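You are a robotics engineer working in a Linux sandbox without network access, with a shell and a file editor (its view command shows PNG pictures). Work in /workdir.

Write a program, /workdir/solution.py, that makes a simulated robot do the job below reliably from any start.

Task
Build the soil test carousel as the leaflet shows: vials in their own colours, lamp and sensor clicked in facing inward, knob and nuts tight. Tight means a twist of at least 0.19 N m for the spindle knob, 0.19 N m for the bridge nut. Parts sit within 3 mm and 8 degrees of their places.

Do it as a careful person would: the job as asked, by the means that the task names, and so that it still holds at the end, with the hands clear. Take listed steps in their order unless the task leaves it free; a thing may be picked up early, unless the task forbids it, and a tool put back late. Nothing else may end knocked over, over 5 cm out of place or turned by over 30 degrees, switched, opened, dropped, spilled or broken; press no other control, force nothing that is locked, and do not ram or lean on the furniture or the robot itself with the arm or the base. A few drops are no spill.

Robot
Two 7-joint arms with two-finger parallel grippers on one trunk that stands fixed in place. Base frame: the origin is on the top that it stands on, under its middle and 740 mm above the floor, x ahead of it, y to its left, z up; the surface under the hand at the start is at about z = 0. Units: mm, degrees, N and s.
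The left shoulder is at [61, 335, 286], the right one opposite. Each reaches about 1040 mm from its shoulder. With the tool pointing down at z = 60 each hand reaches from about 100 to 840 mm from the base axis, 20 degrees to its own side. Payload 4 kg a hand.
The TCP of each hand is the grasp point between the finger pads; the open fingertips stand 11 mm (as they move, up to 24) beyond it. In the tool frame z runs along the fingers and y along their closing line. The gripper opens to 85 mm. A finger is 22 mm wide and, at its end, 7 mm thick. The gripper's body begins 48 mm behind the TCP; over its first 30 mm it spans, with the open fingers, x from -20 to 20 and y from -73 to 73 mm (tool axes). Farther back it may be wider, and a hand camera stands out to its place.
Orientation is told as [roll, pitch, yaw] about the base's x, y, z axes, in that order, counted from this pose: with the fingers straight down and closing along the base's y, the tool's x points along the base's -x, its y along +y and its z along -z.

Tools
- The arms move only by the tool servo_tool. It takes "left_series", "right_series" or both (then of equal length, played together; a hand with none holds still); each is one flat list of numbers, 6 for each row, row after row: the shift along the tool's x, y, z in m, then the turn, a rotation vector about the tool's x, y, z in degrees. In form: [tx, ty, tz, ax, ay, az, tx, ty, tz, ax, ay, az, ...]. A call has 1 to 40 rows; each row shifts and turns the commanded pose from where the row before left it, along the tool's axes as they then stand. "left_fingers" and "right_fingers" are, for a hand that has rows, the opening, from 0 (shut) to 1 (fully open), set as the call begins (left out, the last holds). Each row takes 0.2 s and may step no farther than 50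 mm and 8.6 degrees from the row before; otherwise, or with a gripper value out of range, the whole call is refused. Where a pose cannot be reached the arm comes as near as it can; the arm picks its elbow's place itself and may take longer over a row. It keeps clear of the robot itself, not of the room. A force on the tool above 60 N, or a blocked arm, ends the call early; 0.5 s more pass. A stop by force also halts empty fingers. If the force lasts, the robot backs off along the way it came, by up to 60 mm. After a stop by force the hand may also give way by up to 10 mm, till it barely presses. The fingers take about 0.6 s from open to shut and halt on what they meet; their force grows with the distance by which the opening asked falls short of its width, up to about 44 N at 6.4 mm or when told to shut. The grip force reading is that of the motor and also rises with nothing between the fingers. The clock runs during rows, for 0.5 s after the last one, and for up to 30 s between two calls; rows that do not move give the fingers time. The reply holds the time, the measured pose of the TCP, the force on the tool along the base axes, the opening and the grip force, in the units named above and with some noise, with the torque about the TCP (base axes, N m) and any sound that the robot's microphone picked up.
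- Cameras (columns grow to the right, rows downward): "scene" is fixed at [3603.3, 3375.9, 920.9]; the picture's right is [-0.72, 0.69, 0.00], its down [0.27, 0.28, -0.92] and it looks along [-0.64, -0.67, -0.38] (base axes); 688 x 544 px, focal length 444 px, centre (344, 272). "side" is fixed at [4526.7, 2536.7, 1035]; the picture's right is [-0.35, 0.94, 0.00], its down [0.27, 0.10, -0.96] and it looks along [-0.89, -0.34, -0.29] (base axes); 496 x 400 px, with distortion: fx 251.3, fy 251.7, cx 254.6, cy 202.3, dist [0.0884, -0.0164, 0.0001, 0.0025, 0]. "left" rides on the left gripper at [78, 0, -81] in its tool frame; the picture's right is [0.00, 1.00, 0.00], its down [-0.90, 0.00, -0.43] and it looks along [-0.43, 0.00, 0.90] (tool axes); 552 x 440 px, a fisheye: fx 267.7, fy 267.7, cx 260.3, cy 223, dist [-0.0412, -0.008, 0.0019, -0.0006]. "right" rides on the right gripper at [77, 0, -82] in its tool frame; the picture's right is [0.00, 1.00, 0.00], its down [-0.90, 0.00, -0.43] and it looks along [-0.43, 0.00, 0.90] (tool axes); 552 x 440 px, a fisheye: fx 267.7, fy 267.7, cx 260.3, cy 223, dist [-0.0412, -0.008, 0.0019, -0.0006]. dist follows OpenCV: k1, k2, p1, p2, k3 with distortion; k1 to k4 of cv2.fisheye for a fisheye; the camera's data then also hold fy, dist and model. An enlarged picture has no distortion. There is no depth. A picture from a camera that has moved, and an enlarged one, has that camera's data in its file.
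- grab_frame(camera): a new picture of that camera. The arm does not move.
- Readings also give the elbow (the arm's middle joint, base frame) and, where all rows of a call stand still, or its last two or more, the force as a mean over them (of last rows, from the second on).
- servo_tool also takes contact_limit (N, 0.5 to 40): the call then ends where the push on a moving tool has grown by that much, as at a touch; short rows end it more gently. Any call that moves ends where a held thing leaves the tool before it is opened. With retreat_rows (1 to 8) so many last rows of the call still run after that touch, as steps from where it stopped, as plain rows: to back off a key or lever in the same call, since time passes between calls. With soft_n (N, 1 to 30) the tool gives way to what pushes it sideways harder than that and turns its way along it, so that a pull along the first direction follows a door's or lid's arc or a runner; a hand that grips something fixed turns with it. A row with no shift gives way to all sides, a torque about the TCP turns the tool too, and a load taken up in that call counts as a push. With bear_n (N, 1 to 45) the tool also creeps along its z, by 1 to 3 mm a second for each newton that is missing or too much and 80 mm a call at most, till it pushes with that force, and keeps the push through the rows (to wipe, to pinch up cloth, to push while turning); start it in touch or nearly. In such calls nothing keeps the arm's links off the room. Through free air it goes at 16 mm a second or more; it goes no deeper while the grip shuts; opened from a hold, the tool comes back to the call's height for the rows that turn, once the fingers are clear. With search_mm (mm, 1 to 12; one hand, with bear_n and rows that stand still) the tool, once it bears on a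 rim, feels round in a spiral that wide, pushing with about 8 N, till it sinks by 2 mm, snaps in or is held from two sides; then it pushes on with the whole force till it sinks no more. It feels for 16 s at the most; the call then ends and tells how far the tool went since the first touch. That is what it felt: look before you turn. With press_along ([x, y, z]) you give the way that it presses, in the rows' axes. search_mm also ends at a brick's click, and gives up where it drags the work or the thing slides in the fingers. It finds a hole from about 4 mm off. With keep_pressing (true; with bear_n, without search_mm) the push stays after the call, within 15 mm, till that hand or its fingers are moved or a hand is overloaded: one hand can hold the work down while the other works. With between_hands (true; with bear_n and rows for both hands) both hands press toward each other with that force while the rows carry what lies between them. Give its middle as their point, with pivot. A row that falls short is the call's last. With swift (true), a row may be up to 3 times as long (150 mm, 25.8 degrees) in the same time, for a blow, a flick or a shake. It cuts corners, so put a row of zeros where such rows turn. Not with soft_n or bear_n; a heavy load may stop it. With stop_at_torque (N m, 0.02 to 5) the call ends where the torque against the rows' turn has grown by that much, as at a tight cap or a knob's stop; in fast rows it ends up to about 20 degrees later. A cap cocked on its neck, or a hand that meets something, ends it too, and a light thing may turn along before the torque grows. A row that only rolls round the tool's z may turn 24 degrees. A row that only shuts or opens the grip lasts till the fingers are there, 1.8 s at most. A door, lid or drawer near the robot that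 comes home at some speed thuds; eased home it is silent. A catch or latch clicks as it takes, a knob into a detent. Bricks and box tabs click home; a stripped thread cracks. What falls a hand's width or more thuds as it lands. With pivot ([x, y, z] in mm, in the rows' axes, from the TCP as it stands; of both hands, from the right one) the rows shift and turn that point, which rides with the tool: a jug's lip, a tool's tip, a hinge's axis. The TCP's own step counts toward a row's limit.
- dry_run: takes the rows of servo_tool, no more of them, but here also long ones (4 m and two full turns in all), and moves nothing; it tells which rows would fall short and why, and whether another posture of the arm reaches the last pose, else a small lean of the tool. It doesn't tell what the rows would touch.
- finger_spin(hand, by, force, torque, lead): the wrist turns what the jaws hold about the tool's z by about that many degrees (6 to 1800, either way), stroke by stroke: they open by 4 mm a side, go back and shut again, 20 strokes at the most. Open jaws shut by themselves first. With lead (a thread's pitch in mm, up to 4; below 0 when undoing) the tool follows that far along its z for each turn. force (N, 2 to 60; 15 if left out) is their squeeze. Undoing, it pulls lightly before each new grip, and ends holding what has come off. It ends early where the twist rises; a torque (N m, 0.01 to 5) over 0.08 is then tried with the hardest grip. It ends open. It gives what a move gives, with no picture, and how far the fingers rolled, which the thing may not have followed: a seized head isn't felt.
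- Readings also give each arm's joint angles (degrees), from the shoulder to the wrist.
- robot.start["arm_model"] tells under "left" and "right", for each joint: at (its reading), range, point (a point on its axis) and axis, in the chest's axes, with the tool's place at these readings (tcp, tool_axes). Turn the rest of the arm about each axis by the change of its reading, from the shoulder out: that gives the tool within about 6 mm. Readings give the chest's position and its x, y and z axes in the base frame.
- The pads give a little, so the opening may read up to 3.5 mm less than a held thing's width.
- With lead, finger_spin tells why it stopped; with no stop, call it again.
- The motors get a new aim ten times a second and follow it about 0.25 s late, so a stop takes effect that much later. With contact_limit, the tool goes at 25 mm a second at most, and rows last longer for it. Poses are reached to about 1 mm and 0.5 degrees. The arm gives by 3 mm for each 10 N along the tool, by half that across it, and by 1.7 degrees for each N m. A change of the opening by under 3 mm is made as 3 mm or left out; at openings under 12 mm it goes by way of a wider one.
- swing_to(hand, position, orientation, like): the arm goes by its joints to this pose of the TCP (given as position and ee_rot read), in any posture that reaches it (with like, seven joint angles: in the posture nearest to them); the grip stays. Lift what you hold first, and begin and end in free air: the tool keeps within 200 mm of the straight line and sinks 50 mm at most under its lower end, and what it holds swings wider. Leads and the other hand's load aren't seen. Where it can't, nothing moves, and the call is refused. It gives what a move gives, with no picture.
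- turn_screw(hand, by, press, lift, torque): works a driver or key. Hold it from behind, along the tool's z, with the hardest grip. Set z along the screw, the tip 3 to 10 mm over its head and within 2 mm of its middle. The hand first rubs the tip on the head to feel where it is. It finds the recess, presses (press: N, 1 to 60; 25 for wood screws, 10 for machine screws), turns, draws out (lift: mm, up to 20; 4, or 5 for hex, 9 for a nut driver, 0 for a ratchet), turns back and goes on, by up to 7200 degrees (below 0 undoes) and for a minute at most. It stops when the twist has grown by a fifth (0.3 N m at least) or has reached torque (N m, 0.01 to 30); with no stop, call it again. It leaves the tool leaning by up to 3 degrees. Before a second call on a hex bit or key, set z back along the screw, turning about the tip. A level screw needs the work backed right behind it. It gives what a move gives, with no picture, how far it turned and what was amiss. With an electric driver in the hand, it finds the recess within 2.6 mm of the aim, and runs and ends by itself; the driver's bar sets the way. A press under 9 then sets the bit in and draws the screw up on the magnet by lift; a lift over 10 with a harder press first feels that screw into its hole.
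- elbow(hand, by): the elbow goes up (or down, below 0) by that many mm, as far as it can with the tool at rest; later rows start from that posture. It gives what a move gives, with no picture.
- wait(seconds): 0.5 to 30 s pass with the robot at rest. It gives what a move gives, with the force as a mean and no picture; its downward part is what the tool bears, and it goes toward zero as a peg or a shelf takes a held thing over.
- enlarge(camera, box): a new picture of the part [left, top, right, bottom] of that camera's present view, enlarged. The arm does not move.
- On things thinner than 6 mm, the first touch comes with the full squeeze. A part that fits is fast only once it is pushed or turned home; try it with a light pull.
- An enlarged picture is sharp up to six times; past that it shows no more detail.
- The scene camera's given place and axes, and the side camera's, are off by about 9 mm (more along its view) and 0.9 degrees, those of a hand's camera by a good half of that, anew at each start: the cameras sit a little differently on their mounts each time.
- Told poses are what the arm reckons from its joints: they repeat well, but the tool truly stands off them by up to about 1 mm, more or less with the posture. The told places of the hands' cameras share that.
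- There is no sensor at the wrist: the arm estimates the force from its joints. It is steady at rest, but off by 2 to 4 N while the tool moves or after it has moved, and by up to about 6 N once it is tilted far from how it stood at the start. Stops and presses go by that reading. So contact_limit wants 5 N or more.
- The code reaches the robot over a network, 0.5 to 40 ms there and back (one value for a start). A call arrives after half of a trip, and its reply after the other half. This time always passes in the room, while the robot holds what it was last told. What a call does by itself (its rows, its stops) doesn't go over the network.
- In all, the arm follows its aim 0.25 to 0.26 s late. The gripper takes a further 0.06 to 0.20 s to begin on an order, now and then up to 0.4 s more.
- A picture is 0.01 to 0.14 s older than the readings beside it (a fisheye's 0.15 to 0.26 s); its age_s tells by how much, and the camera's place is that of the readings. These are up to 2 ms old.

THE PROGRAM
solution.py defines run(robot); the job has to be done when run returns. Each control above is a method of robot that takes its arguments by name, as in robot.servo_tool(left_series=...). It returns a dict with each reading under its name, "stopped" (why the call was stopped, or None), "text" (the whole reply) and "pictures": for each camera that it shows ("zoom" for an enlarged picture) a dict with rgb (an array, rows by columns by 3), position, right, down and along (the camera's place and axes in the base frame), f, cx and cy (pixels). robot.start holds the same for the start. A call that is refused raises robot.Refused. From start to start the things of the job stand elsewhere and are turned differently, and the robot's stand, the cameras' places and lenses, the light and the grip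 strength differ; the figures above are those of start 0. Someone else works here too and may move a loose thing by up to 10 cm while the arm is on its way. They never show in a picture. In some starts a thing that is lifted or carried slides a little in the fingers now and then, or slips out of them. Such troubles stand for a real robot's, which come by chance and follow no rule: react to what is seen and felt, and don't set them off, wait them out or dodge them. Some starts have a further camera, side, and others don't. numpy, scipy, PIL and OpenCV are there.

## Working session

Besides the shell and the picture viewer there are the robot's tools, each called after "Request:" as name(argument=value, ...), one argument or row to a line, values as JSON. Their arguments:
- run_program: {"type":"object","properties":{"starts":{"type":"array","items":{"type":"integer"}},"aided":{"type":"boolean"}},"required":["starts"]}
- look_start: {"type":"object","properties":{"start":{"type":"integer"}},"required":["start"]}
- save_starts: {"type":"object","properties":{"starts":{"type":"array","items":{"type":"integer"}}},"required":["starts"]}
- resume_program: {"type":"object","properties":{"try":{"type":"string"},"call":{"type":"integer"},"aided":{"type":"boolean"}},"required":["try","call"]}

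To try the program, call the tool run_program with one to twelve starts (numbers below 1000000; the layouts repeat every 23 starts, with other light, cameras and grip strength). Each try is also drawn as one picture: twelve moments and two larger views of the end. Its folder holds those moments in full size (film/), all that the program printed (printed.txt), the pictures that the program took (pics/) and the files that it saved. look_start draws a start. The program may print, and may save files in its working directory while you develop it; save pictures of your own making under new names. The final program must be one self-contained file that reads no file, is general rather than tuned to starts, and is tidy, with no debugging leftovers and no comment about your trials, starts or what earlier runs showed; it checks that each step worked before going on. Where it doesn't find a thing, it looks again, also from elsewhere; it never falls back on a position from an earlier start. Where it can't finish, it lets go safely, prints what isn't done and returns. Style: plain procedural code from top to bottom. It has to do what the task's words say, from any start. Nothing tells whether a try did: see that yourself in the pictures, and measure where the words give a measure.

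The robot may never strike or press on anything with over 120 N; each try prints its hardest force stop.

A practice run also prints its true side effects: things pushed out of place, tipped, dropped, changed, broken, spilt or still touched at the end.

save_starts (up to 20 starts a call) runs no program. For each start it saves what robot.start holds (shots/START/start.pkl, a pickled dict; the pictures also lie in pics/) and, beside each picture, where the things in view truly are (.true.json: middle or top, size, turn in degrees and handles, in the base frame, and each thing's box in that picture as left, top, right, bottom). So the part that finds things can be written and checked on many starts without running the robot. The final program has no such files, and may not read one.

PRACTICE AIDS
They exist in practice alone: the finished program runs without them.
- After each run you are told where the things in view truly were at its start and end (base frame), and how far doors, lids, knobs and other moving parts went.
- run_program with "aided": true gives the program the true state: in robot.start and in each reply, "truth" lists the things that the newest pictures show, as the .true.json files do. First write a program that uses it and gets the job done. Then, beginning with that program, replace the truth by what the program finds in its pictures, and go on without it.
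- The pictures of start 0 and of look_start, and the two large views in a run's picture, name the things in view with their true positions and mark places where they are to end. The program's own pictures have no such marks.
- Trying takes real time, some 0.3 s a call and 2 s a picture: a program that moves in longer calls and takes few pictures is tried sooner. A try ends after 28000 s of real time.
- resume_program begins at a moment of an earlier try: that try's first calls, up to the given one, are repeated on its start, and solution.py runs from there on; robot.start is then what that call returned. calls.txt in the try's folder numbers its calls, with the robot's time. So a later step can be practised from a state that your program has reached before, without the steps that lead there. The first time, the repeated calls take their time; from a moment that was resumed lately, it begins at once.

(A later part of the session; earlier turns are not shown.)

```bash
cd /workdir && ls && ls src dev runs && wc -l src/* dev/*
```

```text
dev
pics
runs
shots
solution.py
src
start0
truth_table.py
dev:
ba.py
c1.py
c2.py
cal.pkl
g1.py
g2.py
g3.py
g4.py
g5.py
g6.py
g7.py
g8.py
m29.npy
m52.npy
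m6.npy
mont.py
offline.py
t1.py
t2.py
x1.py
x2.py
x3.py
x4.py
x5.py
x6.py
x7.py
x8.py
xlib.py

runs:
003_start5
004_start6
005_start6
006_start6
007_start29
007_start52
007_start6
008_start29
009_start29
010_start6
011_start0
011_start14
012_start1
012_start10
012_start12
012_start13
012_start19
012_start2
012_start20
012_start3
012_start4
012_start5
012_start7
012_start8

src:
p1_shapes.py
p2_motion.py
p3_camera.py
p4_vision.py
  322 src/p1_shapes.py
  198 src/p2_motion.py
  126 src/p3_camera.py
  139 src/p4_vision.py
   63 dev/ba.py
   12 dev/c1.py
   15 dev/c2.py
   10 dev/cal.pkl
   17 dev/g1.py
   45 dev/g2.py
   16 dev/g3.py
   30 dev/g4.py
   15 dev/g5.py
   38 dev/g6.py
    3 dev/g7.py
    8 dev/g8.py
    1 dev/m29.npy
    2 dev/m52.npy
    1 dev/m6.npy
   17 dev/mont.py
   36 dev/offline.py
    7 dev/t1.py
   10 dev/t2.py
   23 dev/x1.py
   14 dev/x2.py
   41 dev/x3.py
   47 dev/x4.py
   47 dev/x5.py
   77 dev/x6.py
   99 dev/x7.py
   51 dev/x8.py
  140 dev/xlib.py
 1670 total
```

```bash
cd /workdir && cat src/p1_shapes.py src/p2_motion.py
```

```text
"""Builds the soil test carousel.

Every thing is a set of convex solids. The hand cameras find a thing by its colours and measure it
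by its edges; a height map of all things keeps the hands clear. A part that cannot be taken the way
it has to go in is first set down in a better pose. Lengths are mm, angles degrees, poses 4 x 4.
The kit's frame has its origin on the table under the spindle, x away from the leaflet and
y toward the sensor.
"""
import functools
import math

import cv2
import numpy as np
from scipy.spatial.transform import Rotation

# ---------------------------------------------------------------- poses

X, Y, Z = np.eye(3)
STILL = np.eye(4)


def shift(x=0.0, y=0.0, z=0.0):
    pose = np.eye(4)
    pose[:3, 3] = x, y, z
    return pose


def turn(vector):
    """The pose turned by a rotation vector in degrees."""
    pose = np.eye(4)
    pose[:3, :3] = Rotation.from_rotvec(vector, degrees=True).as_matrix()
    return pose


def inverse(pose):
    return np.linalg.inv(pose)


def carried(pose, points):
    """Points moved by a pose, or by each of a stack of poses."""
    moved = np.asarray(points, float) @ np.swapaxes(pose[..., :3, :3], -1, -2)
    return moved + (pose[:3, 3] if pose.ndim == 2 else pose[:, None, :3, 3])


def length(vectors):
    return np.sqrt(np.square(vectors).sum(-1))


def unit(vectors):
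    return vectors / np.maximum(length(vectors), 1e-9)[..., None]


def angle_between(a, b):
    return np.degrees(np.arccos(np.clip((unit(a) * unit(b)).sum(-1), -1, 1)))


def turn_of(pose):
    return Rotation.from_matrix(pose[:3, :3]).as_rotvec(degrees=True)


def wrapped(angle):
    return (angle + 180) % 360 - 180


def nudged(pose, step, pivot):
    """The pose shifted by step[:3] and turned by step[3:] (radians) about the pivot."""
    return shift(*(pivot + step[:3])) @ turn(np.degrees(step[3:])) @ shift(*-pivot) @ pose


# ---------------------------------------------------------------- solids

def oblong(a, b, corner=0.0):
    """The outline of a rectangle with half sides a, b and round corners."""
    steps = 0 if corner == 0 else 3 if corner < 4 else 8 if corner < 20 else 16
    ring = []
    for quarter, (sx, sy) in enumerate([(1, 1), (-1, 1), (-1, -1), (1, -1)]):
        for t in np.linspace(quarter, quarter + 1, steps + 1) * math.pi / 2:
            ring.append([sx * (a - corner) + corner * math.cos(t), sy * (b - corner) + corner * math.sin(t)])
    ring = np.array(ring)
    return ring[length(ring - np.roll(ring, 1, 0)) > 1e-6]


def circle(radius):
    return oblong(radius, radius, radius) * 1.002


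def outline(points):
    return cv2.convexHull(np.float32(points))[:, 0].astype(float)


def solid(colour, ring, low, high, pose=STILL, taper=1.0, shown='all', spacing=2.5):
    """A convex solid over an outline, with its planes and with points on its edges and faces.

    shown is 'top' for a mark on a face, 'side' for a band and 'none' for a mere obstacle.
    """
    n = len(ring)
    foot = carried(pose, np.c_[ring, np.full(n, low)])
    head = carried(pose, np.c_[ring * taper, np.full(n, high)])
    up, after = pose[:3, 2], np.roll(np.arange(n), -1)
    normals = unit(np.cross(foot[after] - foot, head - foot))
    planes = np.vstack([np.c_[normals, (normals * foot).sum(1)], [*up, up @ head[0]], [*-up, -up @ foot[0]]])
    sides = normals * (shown in ('all', 'side'))
    top, bottom = up * (shown in ('all', 'top')), -up * (shown == 'all')

    edges = []
    for i, j in enumerate(after):
        rise = unit(head[i] + head[j] - foot[i] - foot[j])
        run = unit(foot[j] - foot[i])
        for start, end, first, second, into_first, into_second in [
                (head[i], head[j], sides[i], top, -rise, np.cross(up, run)),
                (foot[i], foot[j], sides[i], bottom, rise, np.cross(up, run)),
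                (foot[j], head[j], sides[i], sides[j], -run, unit(foot[after[j]] - foot[j]))]:
            if first.any() or second.any():
                count = max(1, round(length(end - start) / spacing))
                edges += [[start + (end - start) * (k + 0.5) / count, unit(end - start),
                           first, second, into_first, into_second] for k in range(count)]

    skin = []
    middle = head.mean(0)
    walls = length(np.cross(foot[after] - foot + head[after] - head, head - foot)) / 2
    lids = length(np.cross(head - middle, head[after] - middle)) / 2
    for face, areas in [('side', walls), ('top', lids), ('bottom', lids / taper ** 2)]:
        count = math.ceil(areas.sum() / (1.4 * spacing) ** 2) if shown in (face, 'all', 'none') else 0
        u = (np.arange(count)[:, None] + 0.5) / max(count, 1)
        v = np.interp(np.arange(count) * 0.618034 % 1, np.r_[0, areas.cumsum()] / areas.sum(), np.arange(n + 1))
        i, part = v.astype(int), (v % 1)[:, None]
        under, over = (rim[i] * (1 - part) + rim[after[i]] * part for rim in (foot, head))
        if face == 'side':
            skin.append(np.stack([under + (over - under) * u, normals[i]], 1))
        else:
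            centre, rim, normal = (middle, over, up) if face == 'top' else (foot.mean(0), under, -up)
            skin.append(np.stack([centre + (rim - centre) * np.sqrt(u), 0 * rim + normal], 1))

    corners = np.vstack([foot, head])
    return dict(colour=colour, shown=shown, corners=corners, planes=planes, centre=corners.mean(0),
                radius=length(corners - corners.mean(0)).max(), area=(1.4 * spacing) ** 2,
                edges=np.array(edges).reshape(-1, 6, 3), skin=np.vstack(skin))


def mark(colour, ring, height, pose=STILL, spacing=2.5):
    return solid(colour, ring, height - 0.05, height, pose, shown='top', spacing=spacing)


def shape(solids, **facts):
    """Solids joined into one thing; a later solid covers an earlier one."""
    skins = []
    for i, piece in enumerate(solids):
        keep = np.ones(len(piece['skin']), bool)
        for j, other in enumerate(solids):
            if j > i or (j < i and other['shown'] == 'all' and piece['shown'] == 'all'):
                keep &= (piece['skin'][:, 0] @ other['planes'][:, :3].T - other['planes'][:, 3]).max(1) > 0.12
        skins.append(piece['skin'][keep])
    corners = np.vstack([piece['corners'] for piece in solids])
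    centre = (corners.min(0) + corners.max(0)) / 2
    return dict(solids=solids, corners=corners, centre=centre, radius=length(corners - centre).max(),
                edges=np.vstack([piece['edges'] for piece in solids]), skin=np.vstack(skins),
                edge_colour=np.concatenate([[piece['colour']] * len(piece['edges']) for piece in solids]),
                skin_colour=np.concatenate([[piece['colour']] * len(s) for piece, s in zip(solids, skins)]),
                skin_area=np.concatenate([[piece['area']] * len(s) for piece, s in zip(solids, skins)]), **facts)


def hidden(points, eye, scene):
    """Which points the scene, a list of (shape, pose), hides from the eye."""
    blocked = np.zeros(len(points), bool)
    sight = unit(points - eye)
    for form, pose in scene:
        offset = carried(pose, form['centre']) - eye
        near = np.flatnonzero(length(np.cross(sight, offset)) < form['radius'])
        if not len(near):
            continue
        back = inverse(pose)
        start, rays = carried(back, eye), (points[near] - eye) @ back[:3, :3].T
        for piece in form['solids']:
            if piece['shown'] not in ('all', 'none'):
                continue
            close = length(np.cross(unit(rays), piece['centre'] - start)) < piece['radius']
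            if close.any():
                slope = rays[close] @ piece['planes'][:, :3].T + 1e-9
                cut = (piece['planes'][:, 3] - 0.15 - piece['planes'][:, :3] @ start) / slope
                enter = np.where(slope < 0, cut, 0).max(1).clip(0)
                leave = np.where(slope > 0, cut, 1).min(1).clip(None, 1)
                blocked[near[close]] |= enter < leave
    return blocked


# ---------------------------------------------------------------- the kit

MAT_TOP, PLATE_TOP = 11.0, 26.0
POST = np.array([-38.8, 73.7])
SOCKET = np.array([26.0, 77.5])
RING_RADIUS = 39.0
RING_ANGLE = dict(green=0, yellow=60, orange=120, red=180, purple=240, blue=300)
FLIP = turn(180 * X)


def ring_place(colour):
    return turn(RING_ANGLE[colour] * Z) @ shift(RING_RADIUS)


def board_shape():
    middle = shift(12.5)
    solids = [solid('wood', oblong(158, 355, 12), 0, MAT_TOP - 0.2, middle, spacing=12),
              mark('mat', oblong(155, 352, 9), MAT_TOP, middle, spacing=12),
              solid('wood', oblong(16, 16, 2), MAT_TOP, 29, shift(-92.5, 190), spacing=5)]
    for x in (67.5, 127.5):
        solids += [solid('wood', oblong(19, 19, 3), MAT_TOP, 22, shift(x, y), spacing=5) for y in (150, 205, 260)]
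    for y in (-319.5, -300.5, 300.5, 319.5):
        solids.append(solid('wood', oblong(15, 4.5), MAT_TOP, 21, shift(122.5, y), spacing=5))
    for y in (178, 278):
        solids.append(solid('wood', oblong(20, 5), MAT_TOP, 25, shift(-12.5, y), spacing=5))
    for x, y, radius in [(122.5, -150, 5.5), (52.5, -150, 2), (122.5, -230, 2), (47.5, 315, 2),
                         (-87.5, -315, 2), (-87.5, 315, 2)]:
        solids.append(solid('steel', circle(radius), MAT_TOP, 19.5, shift(x, y), shown='none'))
    return shape(solids)


def plate_shape():
    solids = [solid('steel', oblong(75, 97.5, 10), MAT_TOP, PLATE_TOP, shift(-4), spacing=6),
              solid('steel', circle(6.85), PLATE_TOP, 83.5, shown='none'),
              solid('steel', circle(2.95), 83.5, 95.3, shown='none'),
              mark('white', oblong(4.5, 35), PLATE_TOP + 0.1, shift(63), spacing=4)]
    for side in (-1, 1):
        socket = shift(SOCKET[0], side * SOCKET[1])
        solids += [solid('steel', circle(2.95), PLATE_TOP, 122, shift(POST[0], side * POST[1]), spacing=4),
                   solid('black', oblong(17, 12.5, 3), PLATE_TOP, 34, socket),
                   mark('white', oblong(5.5, 18), PLATE_TOP + 0.1, shift(56, side * 74), spacing=4)]
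    return shape(solids)


def surroundings_shape():
    """Room for the leaflet on its stand and for the cloth."""
    solids = []
    for k in range(19):
        front = -165 - 8 * k
        solids.append(solid('any', oblong((front + 440) / 2, 310), 0, 14 + 14 * k, shift((front - 440) / 2),
                            shown='none', spacing=200))
    solids.append(solid('any', oblong(110, 108, 30), 0, 50, shift(-120, -495), shown='none', spacing=200))
    return shape(solids)


def bearing_shape():
    solids = [solid('steel', circle(16.7), 0, 12)]
    for face in (STILL, shift(z=12) @ FLIP):
        solids += [mark('red', circle(13.4), 12.02, face, 2), mark('any', circle(10), 12.04, face, 2)]
    return shape(solids, key='red', round=True, flips=True, grips=[(6, 33.4)], slant=0)


def carousel_shape():
    solids = [solid('white', circle(55), 0, 20, spacing=5), solid('white', circle(13.2), 20, 48, spacing=4)]
    for colour in RING_ANGLE:
        solids += [mark(colour, circle(14.2), 20.3, ring_place(colour), 3),
                   mark('any', circle(10.5), 20.35, ring_place(colour), 3)]
    return shape(solids, key='white', round=False, flips=False, grips=[(38, 26.4)], slant=0)


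def nut_shape(colour):
    solids = [solid('brass', circle(7.15), 0, 10, spacing=2), solid(colour, circle(12.4), 10, 24, spacing=2),
              mark('any', circle(3.5), 24.02, spacing=2), mark('any', circle(3.5), 0.02, FLIP, 2)]
    return shape(solids, key=colour, round=True, flips=False, grips=[(17, 25.2)], slant=0)


def vial_shape(colour):
    solids = [solid(colour, circle(8.75), 0, 52.5), solid('white', circle(9), 21, 32.7, shown='side'),
              mark(colour, circle(6.8), 52.52)]
    return shape(solids, key=colour, round=True, flips=False, grips=[(41, 17.8), (26, 18), (12, 17.8)], slant=20)


def module_shape(colour):
    """The lamp or the sensor, with its lens toward y."""
    lens = shift(z=39) @ turn(-90 * X)
    solids = [solid('brass', oblong(9, 4, 1), 0, 8, spacing=2), solid(colour, oblong(15, 12.25, 3), 8, 52, spacing=3),
              solid('black', circle(7.8), 12.25, 16.75, lens, spacing=2), mark('white', circle(6.3), 16.8, lens, 2)]
    return shape(solids, key=colour, round=False, flips=False, grips=[(39, 30), (28, 30)], slant=0)


def spacer_shape():
    solids = [solid('steel', circle(9), 0, 81, spacing=3),
              mark('black', circle(3.5), 81.02, spacing=2), mark('black', circle(3.5), 0.02, FLIP, 2)]
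    return shape(solids, key='steel', round=True, flips=True, grips=[(68, 18), (40.5, 18), (13, 18)], slant=30)


def bridge_shape():
    """The bridge, with its length along y."""
    solids = [solid('black', oblong(14, 88, 5), 0, 8, spacing=4)]
    for face in (STILL, shift(z=8) @ FLIP):
        solids += [mark('any', circle(radius), 8.02, face @ shift(y=y), 2)
                   for y, radius in [(-POST[1], 4.5), (0, 6.7), (POST[1], 4.5)]]
    return shape(solids, key='black', round=False, flips=True, grips=[(4, 28)], slant=20)


def funnel_shape():
    solids = [solid('orange', circle(5.8), 0, 10), solid('orange', circle(5.8), 10, 37, taper=22 / 5.8, spacing=3),
              solid('orange', circle(22), 37, 52, spacing=3), mark('orange', circle(19.3), 52.02, spacing=3)]
    return shape(solids, key='orange', round=True, flips=False, grips=[(45, 44)], slant=40)


# ---------------------------------------------------------------- the hand

def tip_of(opening):
    """How far the fingertips stand beyond the TCP."""
    return math.sqrt(57.5 ** 2 - (opening / 2 - 5.7) ** 2) - 33


@functools.cache
def hand_shape(opening):
    """The hand in the tool's frame, with points on its fingers and on the rest of it."""
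    tip, gap, knee = tip_of(opening), opening / 2, min(76, 65 + opening / 7)
    profiles = [(11, 4, [(gap, tip), (gap + 7, tip), (gap + 7, tip - 38), (gap, tip - 38)]),
                (7.5, 4, [(gap + 6, tip - 5), (gap + 12, tip - 6), (gap + 16, tip - 36), (gap + 6, tip - 38)]),
                (14, 6, [(gap + 1, tip - 40), (gap + 17, tip - 32), (gap + 33, tip - 41), (knee, -66),
                         (knee - 5, -90), (12, -100), (12, -55)]),
                (19.5, 6, [(gap + 1, tip - 46), (gap + 15, tip - 41), (26, -70), (6, -60)])]
    solids = [solid('black', outline(points), -half, half, turn(90 * side * Z) @ turn(90 * X), shown='none', spacing=step)
              for half, step, points in profiles for side in (-1, 1)]
    for ring, low, high, x in [(oblong(20, 42), -80, -47, 0), (oblong(31, 42), -100, -75, 0),
                               (circle(38), -180, -97, 0), (oblong(12, 16), -124, -80, -42),
                               (oblong(18, 15), -124, -80, 81), (oblong(24, 45), -178, -124, 60)]:
        solids.append(solid('black', ring, low, high, shift(x), shown='none', spacing=6))
    solids.append(solid('white', circle(48), -360, -180, shown='none', spacing=15))
    points = [np.vstack([piece['skin'][:, 0], piece['corners']]) for piece in solids]
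    rims = [np.linspace(piece['corners'][i], piece['corners'][i + 4], 6) for piece in solids[:4] for i in range(4)]
    return shape(solids[:8], fingers=np.vstack(points[:4] + rims), body=np.vstack(points[4:]))


# ---------------------------------------------------------------- what is known

HANDS = ('left', 'right')
OTHER = dict(left='right', right='left')
SHOULDER = dict(left=np.array([60.0, 330, 286]), right=np.array([60.0, -330, 286]))
UPPER_ARM, FOREARM, WRIST, LONGEST, SHORTEST = 420.8, 314.4, 309.5, 728.0, 265.0
OPEN = 85
MAP_CORNER, MAP_SIZE = np.array([-300, -900]), (1500, 1800)

shapes = {}   # name -> shape
places = {}   # name -> pose in the base frame, for the things whose place is known
state = {}    # the robot, its last readings, and what is known of each hand


def scene(*without):
    return [(shapes[name], pose) for name, pose in places.items() if name not in without]


def height_maps(*without):
    """The top of everything, widened a little, widened more, and widened for travel."""
    return drawn_maps(tuple((name, pose.tobytes()) for name, pose in places.items() if name not in without))


@functools.lru_cache(3)
def drawn_maps(things):
    bodies = [carried(np.frombuffer(pose).reshape(4, 4), piece['corners'])
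              for name, pose in things for piece in shapes[name]['solids']]
    patches = [(float(corners[:, 2].max()), corners[:, :2]) for corners in bodies]
    patches += [(350.0, circle(62) + SHOULDER[hand][:2]) for hand in HANDS]
    tops = np.zeros(MAP_SIZE, np.float32)
    for top, corners in sorted(patches, key=lambda patch: patch[0]):
        ring = cv2.convexHull(np.int32((corners - MAP_CORNER)[:, ::-1] * 8))
        cv2.fillConvexPoly(tops, ring, top, shift=3)
    return [cv2.dilate(tops, cv2.getStructuringElement(form, (size, size)))
            for form, size in [(cv2.MORPH_ELLIPSE, 3), (cv2.MORPH_ELLIPSE, 11), (cv2.MORPH_RECT, 61)]]


def sunk(points, tops):
    """How far the deepest of the points lies under a height map."""
    cell = (points[..., :2] + (0.5 - MAP_CORNER)).astype(int)
    under = tops[cell[..., 0].clip(0, MAP_SIZE[0] - 1), cell[..., 1].clip(0, MAP_SIZE[1] - 1)]
    return (under - points[..., 2]).max(-1)


# ---------------------------------------------------------------- reach

def tool_pose(position, heading, lean=(0, 0)):
    """The tool with its camera toward the heading and its back leaning toward the vector lean."""
    return shift(*position) @ turn([-lean[1], lean[0], 0]) @ turn(heading * Z) @ FLIP


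def posture(hand, poses):
    """Tool poses as wrist distance and bearing from the shoulder, height, lean and twist."""
    x, z = poses[..., :3, 0], poses[..., :3, 2]
    wrist = poses[..., :3, 3] - WRIST * z - SHOULDER[hand]
    bearing = np.degrees(np.arctan2(wrist[..., 1], wrist[..., 0]))
    level = x + (x[..., 2] / np.maximum(1 - z[..., 2], 1e-6))[..., None] * (z - Z)
    twist = wrapped(np.degrees(np.arctan2(level[..., 1], level[..., 0])) - bearing)
    lean = -unit(z[..., :2]) * angle_between(z, -Z)[..., None]
    return np.stack([length(wrist[..., :2]), bearing, poses[..., 2, 3], lean[..., 0], lean[..., 1], twist], -1)


def posed(hand, stance):
    """The tool pose of a posture, drawn in where the arm is too short for it."""
    distance, bearing, height, lean_x, lean_y, twist = stance
    pose = tool_pose([0, 0, height], bearing + twist, (lean_x, lean_y))
    rise = height - WRIST * pose[2, 2] - SHOULDER[hand][2]
    distance = min(distance, math.sqrt(max(LONGEST ** 2 - rise ** 2, 0)))
    pose[:2, 3] = (SHOULDER[hand] + turn(bearing * Z)[:3, 0] * distance + WRIST * pose[:3, 2])[:2]
    return pose


def strain(hand, poses):
    """How awkward each tool pose is for the arm; infinite out of reach."""
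    z = poses[:, :3, 2]
    wrist = poses[:, :3, 3] - WRIST * z - SHOULDER[hand]
    span, way = length(wrist), unit(wrist)
    out = (UPPER_ARM ** 2 - FOREARM ** 2 + span ** 2) / (2 * span)
    elbow = way * out[:, None] + unit(Z - way * way[:, 2:]) * np.sqrt((UPPER_ARM ** 2 - out ** 2).clip(0))[:, None]
    bend = angle_between(wrist - elbow, z)
    stance = posture(hand, poses)
    lean, twist = length(stance[:, 3:5]), np.abs(stance[:, 5])
    cost = ((span - 690).clip(0) / 40 + (bend - 100).clip(0) / 15 + (20 - bend).clip(0) / 10
            + (twist - 110).clip(0) / 50 + (lean / 45) ** 2)
    fits = (span < LONGEST) & (span > SHORTEST) & (stance[:, 0] > 170) & (bend < 113) & (twist < 160) & (lean < 62)
    return np.where(fits & (np.abs(stance[:, 1]) < 115), cost, np.inf)


# ---------------------------------------------------------------- moving

def reading(hand, name):
    return np.array(state['reply'][f'{hand}_{name}'], float)


def told(hand):
    pose = shift(*reading(hand, 'position'))
    pose[:3, :3] = Rotation.from_euler('xyz', reading(hand, 'ee_rot'), degrees=True).as_matrix() @ np.diag([-1, 1, -1])
    return pose


def apart(a, b):
    """The distance and the angle between two poses."""
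    return length(a[:3, 3] - b[:3, 3]), length(turn_of(inverse(a) @ b))


def rows_through(start, poses, step, swing=8.0):
    rows = []
    for goal in poses:
        distance, angle = apart(start, goal)
        count = math.ceil(max(distance / step, angle / swing) - 1e-3)
        move, spin = goal[:3, 3] - start[:3, 3], turn_of(inverse(start) @ goal)
        for k in range(count):
            axes = (start @ turn(spin * k / count))[:3, :3]
            rows.append([*(move @ axes / count / 1000), *(spin / count)])
        start = goal
    return rows


def glide(hand, poses, step=40.0, opening=None, rest=0, **options):
    """Moves straight from pose to pose, then rests for some rows. Tells whether it got there."""
    arm = state[hand]
    rows = rows_through(arm['aim'], poses, step) + [[0.0] * 6] * rest
    if opening is not None:
        options[f'{hand}_fingers'] = opening / OPEN
    whole = True
    for first in range(0, len(rows), 40):
        series = [float(value) for row in rows[first:first + 40] for value in row]
        state['reply'] = state['robot'].servo_tool(**{f'{hand}_series': series}, **options)
        if state['reply']['stopped'] or 'out of reach' in state['reply']['text']:
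            whole = False
            break
    goal, now = (poses[-1] if poses else arm['aim']), told(hand)
    distance, angle = apart(goal, now)
    arrived = whole and distance < 4 and angle < 3
    if arrived and 'bear_n' not in options:
        trust = 0.0 if 'contact_limit' in options or not poses else 0.25
        arm['aim'] = between(goal, now, trust)
    else:
        arm['aim'] = now
    return arrived


def between(a, b, share):
    pose = a @ turn(turn_of(inverse(a) @ b) * share)
    pose[:3, 3] += (b[:3, 3] - a[:3, 3]) * share
    return pose


def settle(hand, goal, point=(0, 0, 0), within=0.3):
    """Corrects the last fraction of a millimetre at a point that rides with the tool."""
    for _ in range(4):
        miss = carried(goal, point) - carried(told(hand), point)
        if length(miss[:2]) < within and abs(miss[2]) < 2 * within:
            return
        glide(hand, [shift(*0.8 * miss) @ state[hand]['aim']], rest=1)


def route(hand, goal, load=()):
    """Poses that lead over everything to the goal; load is the points of what the hand holds."""
    start = state[hand]['aim']
    first, last = posture(hand, start), posture(hand, goal)
    joint = reading(hand, 'joint angles')[6] * (1 if hand == 'right' else -1)
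    first[5] += 360 * round((joint - first[5]) / 360)
    change = last - first
    far = math.hypot(change[0], math.radians(change[1]) * max(first[0], last[0])) + 5 * length(change[3:5])
    count = math.ceil(max(far / 35, (abs(change[1] + change[5]) + length(change[3:5])) / 7.5, 1))
    stances = np.linspace(first, last, count + 1)
    form = hand_shape(OPEN)
    points = np.vstack([form['fingers'][::8], form['body'][::8], [[0, 0, 25]], *load])
    tops = height_maps()[2]
    for _ in range(3):
        stances[:, 2] += (sunk(carried(np.array([posed(hand, s) for s in stances]), points), tops) + 15).clip(0)
        stances[:, 2] = np.minimum(np.maximum.accumulate(stances[:, 2]), np.maximum.accumulate(stances[::-1, 2])[::-1])
    return [posed(hand, stance) for stance in stances] + [goal]


def travel(hand, goal, opening=None, load=()):
    """Takes the hand over everything to the goal, with the other hand out of its way."""
    park(OTHER[hand])
    poses = route(hand, goal, load)
    samples = [poses[i] for i in np.unique(np.linspace(0, len(poses) - 1, 14).round().astype(int))]
    rows = rows_through(state[hand]['aim'], samples, 4000, 170)
    if rows:
        trial = state['robot'].dry_run(**{f'{hand}_series': [float(value) for row in rows for value in row]})
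        if 'fall short' in trial['text']:
            return False
    state[hand]['parked'] = False
    return glide(hand, poses, 45, opening, rest=1)


def park(hand):
    """Lifts the hand away to its own side."""
    side = 1 if hand == 'left' else -1
    if not state[hand]['parked']:
        goal = tool_pose(SHOULDER[hand] + [130, 330 * side, 30], 30 * side)
        state[hand]['parked'] = glide(hand, route(hand, goal), 45)
```

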